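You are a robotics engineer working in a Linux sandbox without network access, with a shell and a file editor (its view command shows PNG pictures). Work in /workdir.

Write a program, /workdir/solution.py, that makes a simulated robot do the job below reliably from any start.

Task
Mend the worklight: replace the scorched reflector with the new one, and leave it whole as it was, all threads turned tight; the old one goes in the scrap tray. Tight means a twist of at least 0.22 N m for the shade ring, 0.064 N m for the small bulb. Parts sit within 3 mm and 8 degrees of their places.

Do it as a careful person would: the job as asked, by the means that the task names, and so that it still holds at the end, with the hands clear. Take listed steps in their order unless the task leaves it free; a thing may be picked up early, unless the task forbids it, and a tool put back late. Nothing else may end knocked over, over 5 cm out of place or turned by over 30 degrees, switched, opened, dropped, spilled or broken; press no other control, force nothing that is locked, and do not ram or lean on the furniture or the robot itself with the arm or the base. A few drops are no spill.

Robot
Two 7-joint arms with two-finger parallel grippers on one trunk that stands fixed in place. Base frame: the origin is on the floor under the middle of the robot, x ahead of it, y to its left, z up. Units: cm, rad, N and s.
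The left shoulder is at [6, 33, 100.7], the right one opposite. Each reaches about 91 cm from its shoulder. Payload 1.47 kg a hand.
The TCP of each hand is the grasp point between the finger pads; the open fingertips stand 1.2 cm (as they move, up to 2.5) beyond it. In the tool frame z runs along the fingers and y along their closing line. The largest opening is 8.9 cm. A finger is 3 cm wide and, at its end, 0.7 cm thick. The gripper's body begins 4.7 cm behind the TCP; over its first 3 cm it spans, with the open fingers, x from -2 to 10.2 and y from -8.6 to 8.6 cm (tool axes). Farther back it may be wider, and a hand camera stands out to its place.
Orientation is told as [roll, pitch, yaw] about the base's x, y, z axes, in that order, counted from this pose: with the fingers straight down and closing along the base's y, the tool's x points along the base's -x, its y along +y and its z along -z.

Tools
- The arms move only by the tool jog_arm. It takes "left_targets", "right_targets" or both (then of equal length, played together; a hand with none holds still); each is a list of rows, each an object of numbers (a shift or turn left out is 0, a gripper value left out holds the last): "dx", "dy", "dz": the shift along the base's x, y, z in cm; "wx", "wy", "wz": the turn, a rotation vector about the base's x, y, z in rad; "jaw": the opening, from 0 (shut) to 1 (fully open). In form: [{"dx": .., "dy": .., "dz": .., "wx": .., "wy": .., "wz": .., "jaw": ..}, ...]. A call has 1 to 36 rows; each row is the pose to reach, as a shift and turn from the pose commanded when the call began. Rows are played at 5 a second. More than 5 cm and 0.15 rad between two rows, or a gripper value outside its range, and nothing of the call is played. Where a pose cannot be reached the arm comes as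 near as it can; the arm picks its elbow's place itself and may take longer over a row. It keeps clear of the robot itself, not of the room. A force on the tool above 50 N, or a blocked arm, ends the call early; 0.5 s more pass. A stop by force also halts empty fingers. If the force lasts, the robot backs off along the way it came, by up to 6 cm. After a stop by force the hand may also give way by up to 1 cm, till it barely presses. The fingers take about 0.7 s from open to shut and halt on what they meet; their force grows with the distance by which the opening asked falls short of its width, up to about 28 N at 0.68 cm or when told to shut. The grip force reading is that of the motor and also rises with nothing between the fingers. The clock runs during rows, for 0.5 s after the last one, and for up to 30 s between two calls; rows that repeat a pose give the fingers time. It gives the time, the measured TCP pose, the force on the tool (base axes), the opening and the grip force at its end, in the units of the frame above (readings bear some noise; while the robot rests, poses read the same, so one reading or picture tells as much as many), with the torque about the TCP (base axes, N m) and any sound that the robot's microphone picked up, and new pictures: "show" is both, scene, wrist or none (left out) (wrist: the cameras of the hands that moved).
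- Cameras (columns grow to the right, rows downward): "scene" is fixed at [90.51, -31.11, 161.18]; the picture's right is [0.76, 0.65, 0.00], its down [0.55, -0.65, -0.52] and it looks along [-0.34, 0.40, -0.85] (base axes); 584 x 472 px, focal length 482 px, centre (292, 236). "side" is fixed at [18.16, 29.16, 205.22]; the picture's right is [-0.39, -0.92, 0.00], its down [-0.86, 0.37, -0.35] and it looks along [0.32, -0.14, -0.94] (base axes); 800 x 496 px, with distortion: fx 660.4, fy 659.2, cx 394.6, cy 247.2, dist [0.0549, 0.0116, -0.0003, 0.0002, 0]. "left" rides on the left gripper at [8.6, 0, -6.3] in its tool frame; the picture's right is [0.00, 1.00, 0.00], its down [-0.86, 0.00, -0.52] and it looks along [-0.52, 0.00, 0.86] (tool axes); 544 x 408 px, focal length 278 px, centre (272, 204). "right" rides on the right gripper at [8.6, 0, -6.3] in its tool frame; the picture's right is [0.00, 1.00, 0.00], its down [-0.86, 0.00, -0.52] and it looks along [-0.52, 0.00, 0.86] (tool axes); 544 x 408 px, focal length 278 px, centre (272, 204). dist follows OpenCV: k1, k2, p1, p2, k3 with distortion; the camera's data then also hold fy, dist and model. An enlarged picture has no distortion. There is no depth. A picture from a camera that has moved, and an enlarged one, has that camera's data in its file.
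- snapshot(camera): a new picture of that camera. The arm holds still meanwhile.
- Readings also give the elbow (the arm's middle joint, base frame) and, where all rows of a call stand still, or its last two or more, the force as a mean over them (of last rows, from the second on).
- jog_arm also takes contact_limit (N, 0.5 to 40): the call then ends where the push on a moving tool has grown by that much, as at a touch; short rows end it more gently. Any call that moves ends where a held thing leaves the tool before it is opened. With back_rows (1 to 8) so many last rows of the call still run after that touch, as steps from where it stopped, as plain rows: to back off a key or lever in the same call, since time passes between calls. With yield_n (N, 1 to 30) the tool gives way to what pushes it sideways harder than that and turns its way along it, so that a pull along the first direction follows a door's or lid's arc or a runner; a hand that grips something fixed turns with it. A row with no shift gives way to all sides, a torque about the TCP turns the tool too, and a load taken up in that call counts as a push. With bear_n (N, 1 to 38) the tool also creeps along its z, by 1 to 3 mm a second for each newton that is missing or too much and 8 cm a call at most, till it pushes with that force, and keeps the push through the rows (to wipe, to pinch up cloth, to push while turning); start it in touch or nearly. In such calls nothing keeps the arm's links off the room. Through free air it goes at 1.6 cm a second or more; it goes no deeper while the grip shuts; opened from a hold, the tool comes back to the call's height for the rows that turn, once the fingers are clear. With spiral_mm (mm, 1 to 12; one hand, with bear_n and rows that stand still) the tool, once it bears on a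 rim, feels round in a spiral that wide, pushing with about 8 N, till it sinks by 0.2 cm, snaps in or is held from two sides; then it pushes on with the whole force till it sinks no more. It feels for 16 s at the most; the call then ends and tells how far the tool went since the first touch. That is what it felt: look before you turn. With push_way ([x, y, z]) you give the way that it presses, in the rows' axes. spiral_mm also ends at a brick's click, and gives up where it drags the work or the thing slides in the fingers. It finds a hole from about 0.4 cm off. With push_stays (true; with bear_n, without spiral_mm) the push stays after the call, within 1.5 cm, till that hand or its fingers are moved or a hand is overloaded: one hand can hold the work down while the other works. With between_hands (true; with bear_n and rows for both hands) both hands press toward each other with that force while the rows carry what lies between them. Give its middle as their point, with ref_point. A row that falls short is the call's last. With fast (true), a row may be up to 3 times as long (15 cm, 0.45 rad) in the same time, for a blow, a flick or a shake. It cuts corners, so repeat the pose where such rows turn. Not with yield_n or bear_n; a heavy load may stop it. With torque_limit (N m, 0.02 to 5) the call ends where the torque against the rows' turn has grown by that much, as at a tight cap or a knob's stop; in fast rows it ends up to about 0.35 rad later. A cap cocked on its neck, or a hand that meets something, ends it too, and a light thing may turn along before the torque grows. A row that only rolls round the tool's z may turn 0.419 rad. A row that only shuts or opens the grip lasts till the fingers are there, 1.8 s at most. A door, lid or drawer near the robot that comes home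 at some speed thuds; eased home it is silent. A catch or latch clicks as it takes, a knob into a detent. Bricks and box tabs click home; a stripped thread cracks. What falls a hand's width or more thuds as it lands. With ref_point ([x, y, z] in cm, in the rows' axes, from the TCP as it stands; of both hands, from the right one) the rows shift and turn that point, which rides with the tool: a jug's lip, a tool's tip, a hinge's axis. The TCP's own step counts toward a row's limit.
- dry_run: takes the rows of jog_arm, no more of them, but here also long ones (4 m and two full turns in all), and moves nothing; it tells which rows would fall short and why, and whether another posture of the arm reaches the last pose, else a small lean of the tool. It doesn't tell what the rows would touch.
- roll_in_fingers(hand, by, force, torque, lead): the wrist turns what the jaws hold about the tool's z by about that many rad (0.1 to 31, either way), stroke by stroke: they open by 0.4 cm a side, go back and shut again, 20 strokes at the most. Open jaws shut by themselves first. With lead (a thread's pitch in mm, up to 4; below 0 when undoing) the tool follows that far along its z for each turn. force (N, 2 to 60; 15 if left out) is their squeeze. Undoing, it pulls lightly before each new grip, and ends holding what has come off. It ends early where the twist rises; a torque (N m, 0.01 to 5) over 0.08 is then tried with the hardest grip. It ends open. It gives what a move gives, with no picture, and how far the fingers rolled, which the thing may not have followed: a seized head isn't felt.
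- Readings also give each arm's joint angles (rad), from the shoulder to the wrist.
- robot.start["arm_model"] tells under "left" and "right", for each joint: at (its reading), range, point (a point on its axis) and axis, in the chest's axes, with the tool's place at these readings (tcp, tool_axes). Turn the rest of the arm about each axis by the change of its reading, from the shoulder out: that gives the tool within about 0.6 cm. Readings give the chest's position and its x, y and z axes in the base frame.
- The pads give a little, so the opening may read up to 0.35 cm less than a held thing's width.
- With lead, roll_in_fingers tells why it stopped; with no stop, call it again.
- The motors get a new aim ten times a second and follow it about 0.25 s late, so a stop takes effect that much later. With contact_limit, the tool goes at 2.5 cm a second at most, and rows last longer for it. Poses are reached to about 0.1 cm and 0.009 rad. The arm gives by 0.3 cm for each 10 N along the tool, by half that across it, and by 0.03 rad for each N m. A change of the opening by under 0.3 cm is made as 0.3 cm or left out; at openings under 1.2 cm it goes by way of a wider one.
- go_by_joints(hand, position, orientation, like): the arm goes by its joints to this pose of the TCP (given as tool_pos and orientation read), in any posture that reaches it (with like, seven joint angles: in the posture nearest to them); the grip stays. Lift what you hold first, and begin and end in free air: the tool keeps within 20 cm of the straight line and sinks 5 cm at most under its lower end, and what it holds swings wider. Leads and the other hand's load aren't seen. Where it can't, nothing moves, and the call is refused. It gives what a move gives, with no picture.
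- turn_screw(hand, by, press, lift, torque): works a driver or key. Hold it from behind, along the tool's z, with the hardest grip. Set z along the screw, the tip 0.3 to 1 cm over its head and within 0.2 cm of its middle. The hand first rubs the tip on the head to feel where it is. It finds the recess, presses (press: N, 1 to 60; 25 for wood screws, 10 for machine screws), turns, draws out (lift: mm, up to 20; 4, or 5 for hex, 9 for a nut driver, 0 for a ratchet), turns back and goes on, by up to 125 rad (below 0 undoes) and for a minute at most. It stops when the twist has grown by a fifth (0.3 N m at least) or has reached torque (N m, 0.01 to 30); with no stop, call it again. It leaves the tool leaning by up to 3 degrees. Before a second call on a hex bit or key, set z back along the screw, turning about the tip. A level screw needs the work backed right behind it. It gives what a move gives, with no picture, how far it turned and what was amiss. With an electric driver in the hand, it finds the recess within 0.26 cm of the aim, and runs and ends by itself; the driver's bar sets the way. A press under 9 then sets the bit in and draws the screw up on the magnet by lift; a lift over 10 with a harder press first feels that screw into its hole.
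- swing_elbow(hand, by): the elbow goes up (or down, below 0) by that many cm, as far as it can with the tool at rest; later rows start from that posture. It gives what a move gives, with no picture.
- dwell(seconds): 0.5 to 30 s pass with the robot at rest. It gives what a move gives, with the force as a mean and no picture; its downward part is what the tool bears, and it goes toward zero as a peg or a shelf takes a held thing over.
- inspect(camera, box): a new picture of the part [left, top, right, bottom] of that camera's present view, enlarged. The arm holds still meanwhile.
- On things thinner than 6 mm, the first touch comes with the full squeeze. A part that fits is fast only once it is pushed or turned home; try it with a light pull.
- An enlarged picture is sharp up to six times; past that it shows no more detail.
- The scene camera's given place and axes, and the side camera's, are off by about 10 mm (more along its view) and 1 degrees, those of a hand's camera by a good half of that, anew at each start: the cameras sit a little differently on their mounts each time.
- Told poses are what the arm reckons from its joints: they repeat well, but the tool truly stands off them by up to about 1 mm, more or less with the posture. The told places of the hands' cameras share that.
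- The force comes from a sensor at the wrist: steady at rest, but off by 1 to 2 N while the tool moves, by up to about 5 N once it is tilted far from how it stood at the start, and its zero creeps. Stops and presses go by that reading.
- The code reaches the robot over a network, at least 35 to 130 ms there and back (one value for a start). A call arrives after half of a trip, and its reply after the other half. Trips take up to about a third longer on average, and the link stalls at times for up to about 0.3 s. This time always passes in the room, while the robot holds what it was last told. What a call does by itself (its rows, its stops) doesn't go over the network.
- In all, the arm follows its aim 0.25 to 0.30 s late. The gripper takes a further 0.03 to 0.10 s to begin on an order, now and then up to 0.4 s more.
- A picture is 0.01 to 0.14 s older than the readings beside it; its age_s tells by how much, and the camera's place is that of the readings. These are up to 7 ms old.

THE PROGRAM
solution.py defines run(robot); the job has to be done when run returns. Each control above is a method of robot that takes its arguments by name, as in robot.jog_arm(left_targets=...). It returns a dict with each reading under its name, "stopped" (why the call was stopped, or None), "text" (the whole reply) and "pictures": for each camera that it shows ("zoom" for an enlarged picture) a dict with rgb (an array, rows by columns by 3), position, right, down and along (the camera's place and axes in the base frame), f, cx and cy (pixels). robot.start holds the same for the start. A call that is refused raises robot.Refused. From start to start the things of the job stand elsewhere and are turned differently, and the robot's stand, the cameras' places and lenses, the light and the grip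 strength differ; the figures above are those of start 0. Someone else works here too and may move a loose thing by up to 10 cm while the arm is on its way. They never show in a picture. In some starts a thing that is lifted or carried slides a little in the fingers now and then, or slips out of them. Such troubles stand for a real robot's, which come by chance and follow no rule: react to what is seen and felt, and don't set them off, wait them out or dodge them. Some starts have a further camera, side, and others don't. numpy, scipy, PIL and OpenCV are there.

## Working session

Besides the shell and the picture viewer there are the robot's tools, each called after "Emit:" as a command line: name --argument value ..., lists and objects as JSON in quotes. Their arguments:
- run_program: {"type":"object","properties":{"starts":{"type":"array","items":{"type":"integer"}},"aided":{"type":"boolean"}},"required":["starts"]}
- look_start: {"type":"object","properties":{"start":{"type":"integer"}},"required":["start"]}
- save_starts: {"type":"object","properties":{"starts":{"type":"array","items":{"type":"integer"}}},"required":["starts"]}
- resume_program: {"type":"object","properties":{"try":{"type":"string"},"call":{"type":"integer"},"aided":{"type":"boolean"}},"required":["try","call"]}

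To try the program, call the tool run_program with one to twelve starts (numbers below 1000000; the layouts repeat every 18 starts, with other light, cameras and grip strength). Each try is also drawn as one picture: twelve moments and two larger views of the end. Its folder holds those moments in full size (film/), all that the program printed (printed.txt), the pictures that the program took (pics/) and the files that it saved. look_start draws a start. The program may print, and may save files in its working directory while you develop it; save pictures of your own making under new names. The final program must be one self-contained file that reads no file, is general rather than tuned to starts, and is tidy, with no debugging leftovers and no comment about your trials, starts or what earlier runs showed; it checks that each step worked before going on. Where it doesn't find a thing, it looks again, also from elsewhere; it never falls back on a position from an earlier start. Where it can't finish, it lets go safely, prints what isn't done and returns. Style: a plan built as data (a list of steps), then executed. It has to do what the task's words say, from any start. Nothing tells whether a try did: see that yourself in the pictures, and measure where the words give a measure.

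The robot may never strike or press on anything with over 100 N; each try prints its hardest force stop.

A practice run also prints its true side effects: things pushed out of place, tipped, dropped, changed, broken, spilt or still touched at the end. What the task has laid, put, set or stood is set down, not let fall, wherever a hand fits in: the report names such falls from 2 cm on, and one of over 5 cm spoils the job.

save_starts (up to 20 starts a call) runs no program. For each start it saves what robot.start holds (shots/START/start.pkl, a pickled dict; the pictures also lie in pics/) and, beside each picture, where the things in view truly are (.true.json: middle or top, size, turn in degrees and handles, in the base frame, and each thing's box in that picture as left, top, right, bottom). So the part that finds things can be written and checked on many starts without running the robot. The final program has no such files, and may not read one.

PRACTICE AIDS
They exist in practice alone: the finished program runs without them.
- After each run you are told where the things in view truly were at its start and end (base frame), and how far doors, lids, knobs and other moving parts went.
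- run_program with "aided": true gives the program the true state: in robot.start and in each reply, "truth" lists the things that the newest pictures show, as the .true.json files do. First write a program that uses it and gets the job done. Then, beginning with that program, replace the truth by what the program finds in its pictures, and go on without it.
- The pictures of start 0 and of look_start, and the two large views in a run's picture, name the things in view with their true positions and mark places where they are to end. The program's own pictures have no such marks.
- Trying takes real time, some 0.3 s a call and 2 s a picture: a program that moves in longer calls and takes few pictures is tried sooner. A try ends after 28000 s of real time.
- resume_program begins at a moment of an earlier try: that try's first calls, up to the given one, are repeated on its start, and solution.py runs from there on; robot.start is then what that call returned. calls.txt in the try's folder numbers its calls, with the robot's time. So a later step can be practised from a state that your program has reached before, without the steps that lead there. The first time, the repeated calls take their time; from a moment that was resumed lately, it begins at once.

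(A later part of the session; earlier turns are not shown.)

Emit:
resume_program --try "runs/021_start18" --call 245 --aided true

```text
start 18: the program ran to its end; ended at 608 s after 87 calls; force stops 0; side effects: lamp globe is still touched; picture: runs/025_start18/film.png
truly, at the start (base frame, cm): worklight middle [60.0, 11.2, 77.3], turned -48.0 degrees; new reflector middle [60.3, 31.2, 73.5], turned 154.0 degrees; shade ring middle [60.0, 11.2, 81.5], turned -48.0 degrees; small bulb middle [60.0, 11.2, 84.3], turned -48.0 degrees; wire guard middle [60.0, 11.2, 85.4], turned -48.0 degrees; scorched reflector middle [60.0, 11.2, 81.9], turned -48.0 degrees; scrap tray top [65.6, -11.7, 72.4], turned -102.0 degrees; scrap tray middle [65.6, -11.7, 73.7], turned -102.0 degrees
truly, at the end (base frame, cm): worklight middle [59.5, 11.2, 77.3], turned -51.0 degrees; new reflector middle [59.6, 11.2, 81.9], turned 132.0 degrees; shade ring middle [59.5, 11.2, 81.5], turned 120.0 degrees; small bulb middle [60.3, 11.2, 86.5], turned -52.0 degrees; wire guard middle [74.0, 24.0, 75.6], turned -160.0 degrees; scorched reflector middle [66.5, -11.5, 73.9], turned 7.0 degrees; scrap tray top [65.6, -11.7, 72.4], turned -102.0 degrees; scrap tray middle [65.6, -11.7, 73.7], turned -102.0 degrees; white plug middle [84.7, 25.0, 73.7], turned 85.0 degrees; worklight leaflet middle [89.5, -0.4, 85.3], turned -90.0 degrees; orange tester screwdriver middle [78.0, 35.1, 72.6], turned -12.0 degrees; white plug middle [82.8, 29.1, 73.3], turned -151.0 degrees; white plug middle [82.2, 32.9, 74.0], turned 161.0 degrees; white plug middle [88.5, 24.2, 73.7], turned -82.0 degrees; steel colander middle [87.5, 30.6, 76.3], turned -117.0 degrees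; white plug middle [89.3, 28.7, 73.3], turned 150.0 degrees
small bulb [0.07 0.01 5.48]
plain (0, 0) at [0.02 0.06] foot 81.52 F [ 0.7   0.77 -0.67] T [0.   0.02 0.  ] [ 0.2 -0.2] 
plain (0.1, 0) at [0.08 0.02] foot 82.16 F [-0.66  0.1   0.29] T [ 0.04 -0.03  0.01] [ 0.  -0.2] 
plain (0.2, 0) at [0.22 0.02] foot 82.28 F [-0.63 -0.39  0.52] T [ 0.06 -0.03  0.01] [ 0.  -0.2] 
plain (0.3, 0) at [ 0.3  -0.06] foot 82.41 F [-0.6   0.07  0.44] T [ 0.02 -0.02  0.  ] [0. 0.] 
plain (-0.1, 0) at [-0.02  0.05] foot 81.53 F [2.63 0.52 0.09] T [-0.1   0.08  0.  ] [0.4 0. ] 
plain (-0.2, 0) at [-0.01  0.07] foot 81.55 F [ 3.12  0.4  -1.04] T [-0.16  0.07  0.01] [ 0.5 -0.2] 
plain (-0.3, 0) at [-0.23  0.03] foot 81.64 F [ 4.01  0.34 -2.28] T [-0.02  0.03 -0.01] [-0.7 -0.2] 
plain (0, 0.15) at [-0.02  0.14] foot 82.32 F [-0.42 -0.01  0.16] T [0.01 0.01 0.  ] [-0.7 -0.2] 
plain (0, 0.3) at [0.02 0.34] foot 82.33 F [-0.69 -0.32  0.08] T [ 0.05 -0.04  0.  ] [ 0.2 -0.4] 
plain (0, -0.15) at [-0.02 -0.11] foot 82.48 F [-0.49  0.02  0.32] T [ 0.02 -0.03  0.01] [-0.5  0.2] 
plain (0, -0.3) at [-0.02 -0.28] foot 82.57 F [-0.2  -0.23  0.46] T [ 0.02 -0.03  0.01] [-0.5  0.2] 
yield (0.2, 0) at [0.21 0.  ] foot 82.55 F [-1.13  0.06  3.75] T [0.03 0.   0.  ] [-0.5  0.2] (np.float64(82.56), '')
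yield (-0.3, 0) at [-0.02  0.14] foot 81.58 F [-1.3   1.79  5.03] T [ 0.15 -0.06  0.01] [1. 0.] (np.float64(82.21), '')
yield (0, 0.3) at [-0.3   0.13] foot 81.93 F [-0.43 -0.67  0.26] T [-0.01  0.01  0.01] [-0.2 -0.5] (np.float64(82.46), '')
yield (0, -0.2) at [-0.2 -0.1] foot 82.09 F [-1.21  0.95 -0.14] T [0.06 0.07 0.01] [-0.4 -0.7] (np.float64(82.41), '')
yield (0.4, 0) at [ 0.48 -0.04] foot 82.65 F [-0.53 -0.23  3.62] T [ 0.05 -0.04  0.01] [-0.2 -0.2] (np.float64(82.65), '')
[59.5 11.2 77.3] [0.08 0.03 5.55] 2
```

```bash
cd /workdir && ls && wc -l src/*.py dev/*.py && cat src/a_head.py src/b_arm.py
```

```text
dev
mont.py
pics
runs
shots
solution.py
src
start0
summ.py
v
   66 src/a_head.py
  169 src/b_arm.py
   54 src/c_view.py
  178 src/d_fit.py
   52 src/e_parts.py
  183 src/f_bench.py
   20 dev/e1.py
   22 dev/e10.py
   16 dev/e11.py
   37 dev/e12.py
   22 dev/e13.py
   24 dev/e14.py
   11 dev/e15.py
   21 dev/e16.py
   16 dev/e2.py
   12 dev/e3.py
   13 dev/e4.py
   23 dev/e5.py
   33 dev/e6.py
   20 dev/e7.py
   16 dev/e8.py
   27 dev/e9.py
   50 dev/lib0.py
   34 dev/log.py
    1 dev/model.py
   50 dev/off.py
   23 dev/ortho.py
    6 dev/sh.py
  178 dev/sk1.py
    6 dev/t1.py
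   31 dev/t2.py
   20 dev/t3.py
   17 dev/t4.py
   18 dev/t5.py
   13 dev/t6.py
 1482 total
"""Mend the worklight: take it apart, swap the reflector and build it up again.

Lengths are in cm, angles in rad, forces in N and twists in N m; places are in the base frame.
"""
from dataclasses import dataclass, field
from functools import cached_property

import cv2
import numpy as np
from scipy import ndimage
from scipy.spatial.transform import Rotation

UP = np.array([0.0, 0.0, 1.0])
TOOL_DOWN = np.diag([-1.0, 1.0, -1.0])
FULL_OPENING = 8.9


class Trouble(Exception):
    """A step did not work out; it may be tried again."""


def turn(vector):
    return Rotation.from_rotvec(vector).as_matrix()


def turn_between(a, b):
    """The shortest turn, as a rotation vector, that takes direction a to direction b."""
    axis = np.cross(a, b)
    size = np.linalg.norm(axis)
    return axis / size * np.arctan2(size, a @ b) if size > 1e-9 else np.zeros(3)


def angle_between(a, b):
    return float(np.arctan2(np.linalg.norm(np.cross(a, b)), a @ b))


def unit(vector):
    return vector / np.linalg.norm(vector, axis=-1, keepdims=True)


def heading(angle):
    return np.array([np.cos(angle), np.sin(angle), 0.0])


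def bearing(vector):
    return float(np.arctan2(vector[1], vector[0]))


def level_gap(a, b):
    return float(np.hypot(a[0] - b[0], a[1] - b[1]))


def at_height(point, z):
    return np.array([point[0], point[1], z])


def tool_rotation(yaw, lean=0.0, toward=0.0):
    """Fingers down, turned by yaw, then leaning so that they point toward the given bearing."""
    return turn(lean * np.cross(heading(toward), UP)) @ turn(yaw * UP) @ TOOL_DOWN


def fingertip(opening):
    """How far the fingertips stand beyond the TCP at this opening."""
    return float(np.interp(opening, [0, 3, 5.7, 6.7, FULL_OPENING], [2.4, 2.35, 2.05, 1.8, 1.2]))


# ---------------------------------------------------------------- the arms

class Link:
    """Passes calls to the robot and keeps its newest readings."""

    def __init__(self, robot):
        self.robot = robot
        self.readings = robot.start

    def call(self, name, **arguments):
        reply = getattr(self.robot, name)(**arguments)
        if "left_tool_pos" in reply:
            self.readings = reply
        return reply


def heard(reply, sound):
    return any(line.startswith("heard") and sound in line for line in reply["text"].splitlines())


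class Arm:
    WRIST_MARGIN = 0.55
    LEAST_SPARE = 0.5

    def __init__(self, link, hand):
        self.link, self.hand = link, hand
        self.side = 1 if hand == "left" else -1
        model = link.robot.start["arm_model"][hand]
        joints, tcp = np.array(model["point"]), np.array(model["tcp"])
        self.shoulder = np.array(link.readings["chest position"]) + joints[0]
        self.span = np.linalg.norm(joints[3] - joints[1]) + np.linalg.norm(joints[5] - joints[3])
        self.hand_length = abs((tcp - joints[5]) @ model["axis"][6])
        self.wrist_offset = np.linalg.norm(np.cross(tcp - joints[5], model["axis"][6]))
        self.mount = np.zeros(6)

    def read(self, name):
        return np.array(self.link.readings[f"{self.hand}_{name}"], float)

    @property
    def pos(self):
        return self.read("tool_pos")

    @property
    def rot(self):
        return Rotation.from_euler("xyz", self.read("orientation")).as_matrix() @ TOOL_DOWN

    @property
    def width(self):
        return float(self.read("grip_width"))

    @property
    def force(self):
        mean = f"{self.hand}_mean force" in self.link.readings
        return self.read("mean force" if mean else "wrist_force")

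    def outward(self, pos):
        return bearing(pos - self.shoulder)

    def yaw_at(self, pos, roll):
        """The yaw for a wrist roll, counted from where the camera faces the shoulder."""
        return self.outward(pos) + self.side * roll

    def roll_of(self, pos, rot):
        return (self.side * (self.split(rot)[1] - self.outward(pos))) % (2 * np.pi)

    @staticmethod
    def split(rot):
        """A tool rotation as its lean (a rotation vector) and its yaw."""
        lean = turn_between(-UP, rot[:, 2])
        return lean, bearing(-(turn(-lean) @ rot)[:, 0])

    def spare_reach(self, pos, rot):
        """How far the arm is from being stretched in this pose; below zero it cannot get there."""
        if abs(self.roll_of(pos, rot) - np.pi) > np.pi - self.WRIST_MARGIN:
            return -np.inf
        wrist = pos - self.hand_length * rot[:, 2] - self.shoulder
        along = wrist @ rot[:, 2]
        across = np.linalg.norm(wrist - along * rot[:, 2])
        return self.span - np.hypot(across - self.wrist_offset, along)

    def drawn_in(self, pos, rot):
        """The place nearest to pos, at its height, that the arm reaches with ease."""
        inward = -heading(self.outward(pos))
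        places = (pos + shift * inward for shift in np.arange(0, 30, 0.25))
        return next((p for p in places if self.spare_reach(p, rot) > self.LEAST_SPARE), pos)

    def jog(self, rows, **options):
        return self.link.call("jog_arm", **{f"{self.hand}_targets": rows}, **options)

    def nudge(self, shift=(0, 0, 0), spin=(0, 0, 0), steps=1, hold=0, jaw=None, **options):
        """Shift and turn the commanded pose in equal steps, then stand still for some rows."""
        whole = np.concatenate([shift, spin]).astype(float)
        shares = [k / steps for k in range(1, steps + 1)] + [1.0] * hold
        return self.jog([self.row(share * whole, jaw) for share in shares], **options)

    @staticmethod
    def row(values, jaw=None):
        row = dict(zip(("dx", "dy", "dz", "wx", "wy", "wz"), map(float, values)))
        if jaw is not None:
            row["jaw"] = float(np.clip(jaw / FULL_OPENING, 0, 1))
        return row

    def sweep(self, pos, rot, step, jaw=None, **options):
        """Go in a straight line, rolling the wrist the way round that its range allows."""
        first_pos, (first_lean, first_yaw) = self.pos, self.split(self.rot)
        lean, yaw = self.split(rot)
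        wound = self.yaw_at(first_pos, self.read("joint angles")[6] + np.pi)
        first_yaw += 2 * np.pi * round((wound - first_yaw) / (2 * np.pi))
        if abs((yaw - first_yaw + np.pi) % (2 * np.pi) - np.pi) < 0.2:
            yaw += 2 * np.pi * round((first_yaw - yaw) / (2 * np.pi))
        else:
            yaw = self.yaw_at(pos, self.roll_of(pos, rot))
        swing = np.hypot(yaw - first_yaw, np.linalg.norm(lean - first_lean))
        count = int(np.ceil(max(np.linalg.norm(pos - first_pos) / step, swing / 0.14, 1)))
        path = [(first_pos + s * (pos - first_pos),
                 turn(first_lean + s * (lean - first_lean)) @ tool_rotation(first_yaw + s * (yaw - first_yaw)))
                for s in np.linspace(0, 1, count + 1)]
        for k in range(0, count, 20):
            origin, facing = path[k]
            rows = [self.row([*(p - origin), *Rotation.from_matrix(r @ facing.T).as_rotvec()], jaw)
                    for p, r in path[k + 1:k + 21]]
            reply = self.jog(rows, **options)
            if reply["stopped"]:
                break
        return reply

    def move(self, pos, rot=None, jaw=None, step=3.0, within=0.4):
        """Go to a pose through free air, and make sure of having got there."""
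        rot = self.rot if rot is None else rot
        reply = self.sweep(pos, rot, step, jaw)
        for _ in range(3):
            miss, twist = pos - self.pos, Rotation.from_matrix(rot @ self.rot.T).as_rotvec()
            if reply["stopped"] or np.linalg.norm(miss) + 8 * np.linalg.norm(twist) < within + 0.05:
                break
            reply = self.sweep(pos, rot, step) if np.linalg.norm(miss) > 0.3 else self.nudge(0.6 * miss, 0.6 * twist)
        if reply["stopped"]:
            raise Trouble(f"the {self.hand} arm was stopped: {reply['stopped']}")
        if np.linalg.norm(pos - self.pos) > 0.6:
            raise Trouble(f"the {self.hand} arm fell short")

    def travel(self, pos, rot, height, jaw=None, within=0.4):
        """Rise to a safe height, cross over at no less than that, and come down to the pose."""
        if self.pos[2] < height - 0.5:
            self.move(self.drawn_in(at_height(self.pos, height), self.rot), step=2.0)
        if pos[2] < height - 0.5:
            self.move(self.drawn_in(at_height(pos, height), rot), rot, jaw)
        self.move(pos, rot, jaw, within=within)

    def feel(self, shift, limit=3.0, step=0.15):
        """Creep on until something is touched; tells whether it was."""
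        steps = int(np.clip(np.ceil(np.linalg.norm(shift) / step), 1, 36))
        return bool(self.nudge(shift, steps=steps, contact_limit=limit)["stopped"])

    def set_jaw(self, opening):
        return self.nudge(hold=1, jaw=opening)

    def look(self):
        return View(self.link.call("snapshot", camera=self.hand)["pictures"][self.hand], self)

    def look_closer(self, view, points):
        """An enlarged picture of the part of the present view that holds these points."""
        pixels = np.clip(view.project(points), 0, view.size)
        share = np.clip((np.ptp(pixels, axis=0) / view.size).max() * 1.25, 0.25, 1.0)
        size = np.rint(share * view.size / 4) * 4
        corner = np.clip(np.rint((pixels.min(0) + pixels.max(0) - size) / 2), 0, view.size - size)
        box = [int(edge) for edge in (*corner, *(corner + size))]
        return View(self.link.call("inspect", camera=self.hand, box=box)["pictures"]["zoom"], self)
```

```bash
cd /workdir && cat src/c_view.py src/d_fit.py src/e_parts.py
```

```text
# ---------------------------------------------------------------- pictures

class View:
    """A picture from a hand's camera, together with the pose that the hand had."""

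    def __init__(self, picture, arm):
        self.arm, self.tool_pos, self.tool_rot, self.opening = arm, arm.pos, arm.rot, arm.width
        self.rgb = np.asarray(picture["rgb"], np.float32)
        self.size = np.array(self.rgb.shape[1::-1])
        self.told_eye = np.array(picture["position"], float)
        self.told_axes = np.array([picture["right"], picture["down"], picture["along"]], float)
        self.focal = float(picture["f"])
        self.centre = np.array([picture["cx"], picture["cy"]], float)

    @property
    def eye(self):
        return self.told_eye + self.tool_rot @ self.arm.mount[:3]

    @property
    def axes(self):
        return self.told_axes @ turn(self.tool_rot @ self.arm.mount[3:]).T

    @cached_property
    def tones(self):
        """The picture without its grain, on a scale that is fair to dark things."""
        return np.log(cv2.GaussianBlur(self.rgb, (0, 0), 0.7 * np.sqrt(self.focal / 278)) + 25)

    def project(self, points):
        local = (points - self.eye) @ self.axes.T
        return local[..., :2] / np.maximum(local[..., 2:], 1e-3) * self.focal + self.centre - 0.5

    def scale(self, point):
        """Pixels to the centimetre at this point."""
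        return self.focal / max((point - self.eye) @ self.axes[2], 1.0)

    def shows(self, points):
        """Which of the points lie in the picture, and not behind the fingers."""
        pixels = self.project(points)
        seen = ((pixels > 3) & (pixels < self.size - 4)).all(-1)
        eye, local = (self.eye - self.tool_pos) @ self.tool_rot, (points - self.tool_pos) @ self.tool_rot
        tip = fingertip(self.opening) + 0.15
        for x in (1.6, 0.0, -1.6):
            share = (eye[0] - x) / np.maximum(eye[0] - local[..., :1], 1e-3)
            _, y, z = np.moveaxis(eye + share * (local - eye), -1, 0)
            depth = np.abs(y) - self.opening / 2
            seen &= ~((share[..., 0] < 1) & (z < tip) & (depth > -0.15) & (depth < 1.0 + 0.4 * (tip - z)))
        return seen


def sample(image, pixels):
    pixels = np.clip(pixels, -1e4, 1e4).astype(np.float32)
    return cv2.remap(image, pixels[..., 0], pixels[..., 1], cv2.INTER_LINEAR, borderMode=cv2.BORDER_REPLICATE)


# ---------------------------------------------------------------- round things and their edges

@dataclass
class Shape:
    """A round part. Circles are (radius, height, contrast): 1 if lighter inside, -1 if darker, else 0."""
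    section: list
    circles: list
    globe: tuple = None

    CELL = 0.05

    @cached_property
    def radius(self):
        return max(r for r, _ in self.section)

    @cached_property
    def height(self):
        return max(z for _, z in self.section)

    @cached_property
    def solid(self):
        cells = np.zeros((int(self.height / self.CELL) + 3, int(self.radius / self.CELL) + 3), np.uint8)
        return cv2.fillPoly(cells, [np.rint(np.array(self.section) / self.CELL).astype(np.int32) + (0, 1)], 1)


@dataclass
class Thing:
    name: str
    shape: Shape
    foot: np.ndarray = field(default_factory=lambda: np.zeros(3))
    axis: np.ndarray = field(default_factory=UP.copy)

    def at(self, height):
        return self.foot + height * self.axis

    @property
    def frame(self):
        return turn(turn_between(UP, self.axis))

    def hides(self, points, eye):
        """Which of the points are hidden from the eye by this thing."""
        rays = points[:, None] + np.arange(0.3, 14, 0.08)[:, None] * unit(eye - points)[:, None]
        local = (rays - self.foot) @ self.frame
        cells = np.stack([np.hypot(local[..., 0], local[..., 1]), local[..., 2] + Shape.CELL], -1) / Shape.CELL
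        return sample(self.shape.solid, np.rint(cells)).any(1)

    def outline(self, view, blockers=()):
        """The edges that the view should show of this thing."""
        rings = [(self.at(z), self.frame, r, contrast) for r, z, contrast in self.shape.circles]
        if self.shape.globe:
            r, z, contrast = self.shape.globe
            sight = view.eye - self.at(z)
            part = r * r / (sight @ sight)
            rings.append((self.at(z) + part * sight, turn(turn_between(UP, sight)), r * np.sqrt(1 - part), contrast))
        pieces = []
        for middle, frame, r, contrast in rings:
            angles = np.linspace(0, 2 * np.pi, int(30 + 12 * r), endpoint=False)
            points = middle + r * np.stack([np.cos(angles), np.sin(angles)], -1) @ frame[:, :2].T
            pixels = view.project(points)
            normals = unit(np.roll(pixels, 1, 0) - np.roll(pixels, -1, 0))[:, ::-1] * (1, -1)
            normals *= np.sign(np.sum(normals * (pixels - pixels.mean(0))))
            pieces.append((points, normals, np.full(len(points), contrast)))
        points, normals, contrasts = map(np.concatenate, zip(*pieces))
        keep = np.ones(len(points), bool)
        for other in (self, *blockers):
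            keep &= ~other.hides(points, view.eye)
        return points[keep], normals[keep], contrasts[keep]


def search(view, things, shifts, blur, blockers=()):
    """How well the outline of the things agrees with the picture's edges, for each shift of them."""
    outlines = [thing.outline(view, [other for other in (*things, *blockers) if other is not thing]) for thing in things]
    points, normals, contrasts = map(np.concatenate, zip(*outlines))
    sigma = max(blur * view.scale(things[0].foot), 0.6)
    tones = cv2.GaussianBlur(view.tones, (0, 0), 0.6 * sigma)
    dx, dy = (cv2.Sobel(tones, cv2.CV_32F, *order, scale=sigma / 8) for order in ((1, 0), (0, 1)))
    energy = (dx * dx + dy * dy).mean(-1) + 0.03 ** 2
    lines = np.dstack([(dx * dx - dy * dy).mean(-1) / energy, 2 * (dx * dy).mean(-1) / energy,
                       dx.mean(-1) / np.sqrt(energy), dy.mean(-1) / np.sqrt(energy)])
    lines = cv2.GaussianBlur(lines, (0, 0), 0.6 * sigma)
    nx, ny = normals.T
    share = 0.5 * np.abs(contrasts)
    wanted = np.stack([(nx * nx - ny * ny) * (1 - share), 2 * nx * ny * (1 - share),
                       -nx * contrasts * share, -ny * contrasts * share], -1)
    scores = []
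    for some in np.array_split(shifts, len(shifts) // 2000 + 1):
        moved = points + some[:, None]
        seen = view.shows(moved)
        agreement = (sample(lines, view.project(moved)) * wanted).sum(-1) * seen
        scores.append(agreement.sum(1) / np.maximum(seen.sum(1), 0.7 * len(points)))
    return np.concatenate(scores)


def level_shifts(span, step):
    steps = np.arange(-span, span + step / 2, step)
    return np.array([(x, y, 0.0) for x in steps for y in steps if np.hypot(x, y) <= span + step / 2])


class Match:
    """The edges of a picture that lie nearest to a thing's outline."""

    def __init__(self, view, thing, reach, blockers):
        self.view, self.thing, self.scale = view, thing, view.scale(thing.at(thing.shape.height))
        points, normals, contrasts = thing.outline(view, blockers)
        seen = view.shows(points)
        points, self.normals, contrasts = points[seen], normals[seen], contrasts[seen, None]
        self.local = (points - thing.foot) @ thing.frame
        self.pixels, self.strength = view.project(points), np.zeros(len(points))
        if len(points):
            self.find_edges(max(reach * self.scale, 2.0), contrasts)

    def find_edges(self, reach, contrasts):
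        grain = np.sqrt(self.view.focal / 278)
        offsets = np.arange(-np.ceil(2 * reach) - 2, np.ceil(2 * reach) + 3) / 2
        across = self.pixels[:, None] + offsets[:, None] * self.normals[:, None]
        along = self.normals[:, None, ::-1] * (grain, -grain)
        profiles = np.mean([sample(self.view.tones, across + k * along) for k in (-1.5, 0, 1.5)], 0)
        slopes = (profiles[:, :-2] - profiles[:, 2:]) * grain
        steep = np.where(contrasts == 0, np.sqrt((slopes ** 2).mean(-1)), np.maximum(contrasts * slopes.mean(-1), 0))
        before, here, after = steep[:, :-2], steep[:, 1:-1], steep[:, 2:]
        strength = here ** 2 / (here ** 2 + 0.04 ** 2) * ((here > before) & (here >= after))
        best = (strength * np.exp(-(offsets[2:-2] / reach) ** 2)).argmax(1)
        before, here, after, self.strength = (a[np.arange(len(a)), best] for a in (before, here, after, strength))
        fine = np.clip((after - before) / np.maximum(2 * here - before - after, 1e-6) / 4, -0.25, 0.25)
        self.pixels = self.pixels + (offsets[2:-2][best] + fine)[:, None] * self.normals

    def misses(self):
        """How far the outline lies from those edges, in pixels."""
        points = self.thing.foot + self.local @ self.thing.frame.T
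        return ((self.view.project(points) - self.pixels) * self.normals).sum(-1)


def fit_edges(sightings, apply, spreads, reaches):
    """Adjust some values until outlines and edges agree; gives the share of each outline that was found.

    A sighting is (view, thing, blockers); apply(values) moves things or cameras; spreads tell how far
    each value is likely to be from zero.
    """
    spreads = np.array(spreads, float)
    values = np.zeros(len(spreads))

    def misses(at):
        apply(at * spreads)
        return np.concatenate([match.misses() for match in matches])

    for reach in reaches:
        matches = [Match(view, thing, reach, blockers) for view, thing, blockers in sightings]
        strength = np.concatenate([match.strength for match in matches])
        noise = np.concatenate([np.full(len(match.strength), 0.5 + 0.03 * match.scale) for match in matches])
        width = np.concatenate([np.full(len(match.strength), max(reach * match.scale, 1.5)) for match in matches])
        here = misses(values)
        slopes = np.stack([(misses(values + 1e-3 * e) - here) / 1e-3 for e in np.eye(len(values))], -1)
        step = np.zeros(len(values))
        for tightness in (1.0, 0.7, 0.5, 0.35, 0.35):
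            weights = strength / noise ** 2 / (1 + ((here + slopes @ step) / (tightness * width)) ** 2) ** 2 / 4
            step = -np.linalg.solve(slopes.T @ (weights[:, None] * slopes) + np.eye(len(values)),
                                    slopes.T @ (weights * here) + values)
        values += step
        apply(values * spreads)
    return [float(np.sum(m.strength * (np.abs(m.misses()) < 0.6 + 0.04 * m.scale)) / max(len(m.strength), 30))
            for m in matches]


def shifter(things, axes):
    """For fit_edges: moves the things together along these directions."""
    homes = [thing.foot.copy() for thing in things]

    def apply(values):
        for thing, home in zip(things, homes):
            thing.foot = home + values @ np.array(axes, float)
    return apply


def sightings_of(views, things, blockers=()):
    return [(view, thing, [other for other in (*things, *blockers) if other is not thing])
            for view in views for thing in things]


# ---------------------------------------------------------------- the worklight

STAND = Shape([(0, 0), (6, 0), (6, 1.2), (0.6, 2), (0.6, 6), (2.4, 7.5), (2.4, 8.4), (2, 8.4), (1.87, 10.6),
               (1.35, 10.6), (1.35, 8.6), (0, 8.6)],
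              [(1.87, 10.6, 1), (1.35, 10.6, -1)])
REFLECTOR = Shape([(2.15, 0), (3.3, 0), (6.85, 1.5), (6.85, 3), (6.75, 3), (6.75, 1.55), (3.3, 0.1), (2.15, 0.1)],
                  [(6.85, 3, 1), (2.15, 0.1, -1)])
RING = Shape([(2, 0), (2.9, 0), (2.9, 1.1), (2.45, 1.1), (2.45, 1.9), (2, 1.9)],
             [(2.9, 0, -1), (2.9, 1.1, -1), (2.0, 1.9, 1)])
BULB = Shape([(0, 0), (1.3, 0), (1.3, 2.2), (2.1, 4.5), (2.2, 5.2), (1.9, 6.3), (1.1, 7.1), (0, 7.4)],
             [(1.3, 0, 1)], globe=(2.2, 5.2, 0))
GUARD = Shape([(2.55, 0), (2.7, 0), (2.7, 0.8), (2.55, 0.8), (2.55, 0), (2.62, 3.8), (2.7, 3.8), (2.7, 5.1),
               (2.55, 5.1), (2.62, 7.3), (2.55, 5.1), (2.55, 3.8), (2.62, 3.8)],
              [(0.92, 7.3, 0), (2.7, 5.1, 0), (2.7, 3.8, 0), (2.7, 0, 0)])
TRAY_SIZE = np.array([19.0, 20.0, 3.5])
TRAY_FLOOR = 0.4


@dataclass
class Hold:
    """How a part lies in a hand: its foot and its axis, in the hand's own axes."""
    arm: Arm
    foot: np.ndarray
    axis: np.ndarray

    def pose(self, foot, yaw):
        """The pose of the hand that stands the part upright at this place."""
        rot = tool_rotation(yaw) @ turn(turn_between(self.axis, -UP))
        return foot - rot @ self.foot, rot


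@dataclass
class Thread:
    pitch: float
    squeeze: float
    snug: float
    tight: float


@dataclass
class Part(Thing):
    seat: float = 0.0
    entry: float = 0.0
    grip: float = 0.0
    width: float = 0.0
    opening: float = 0.0
    thread: Thread = None
    place: str = "lamp"
    hold: Hold = None
    yaw: float = None
```

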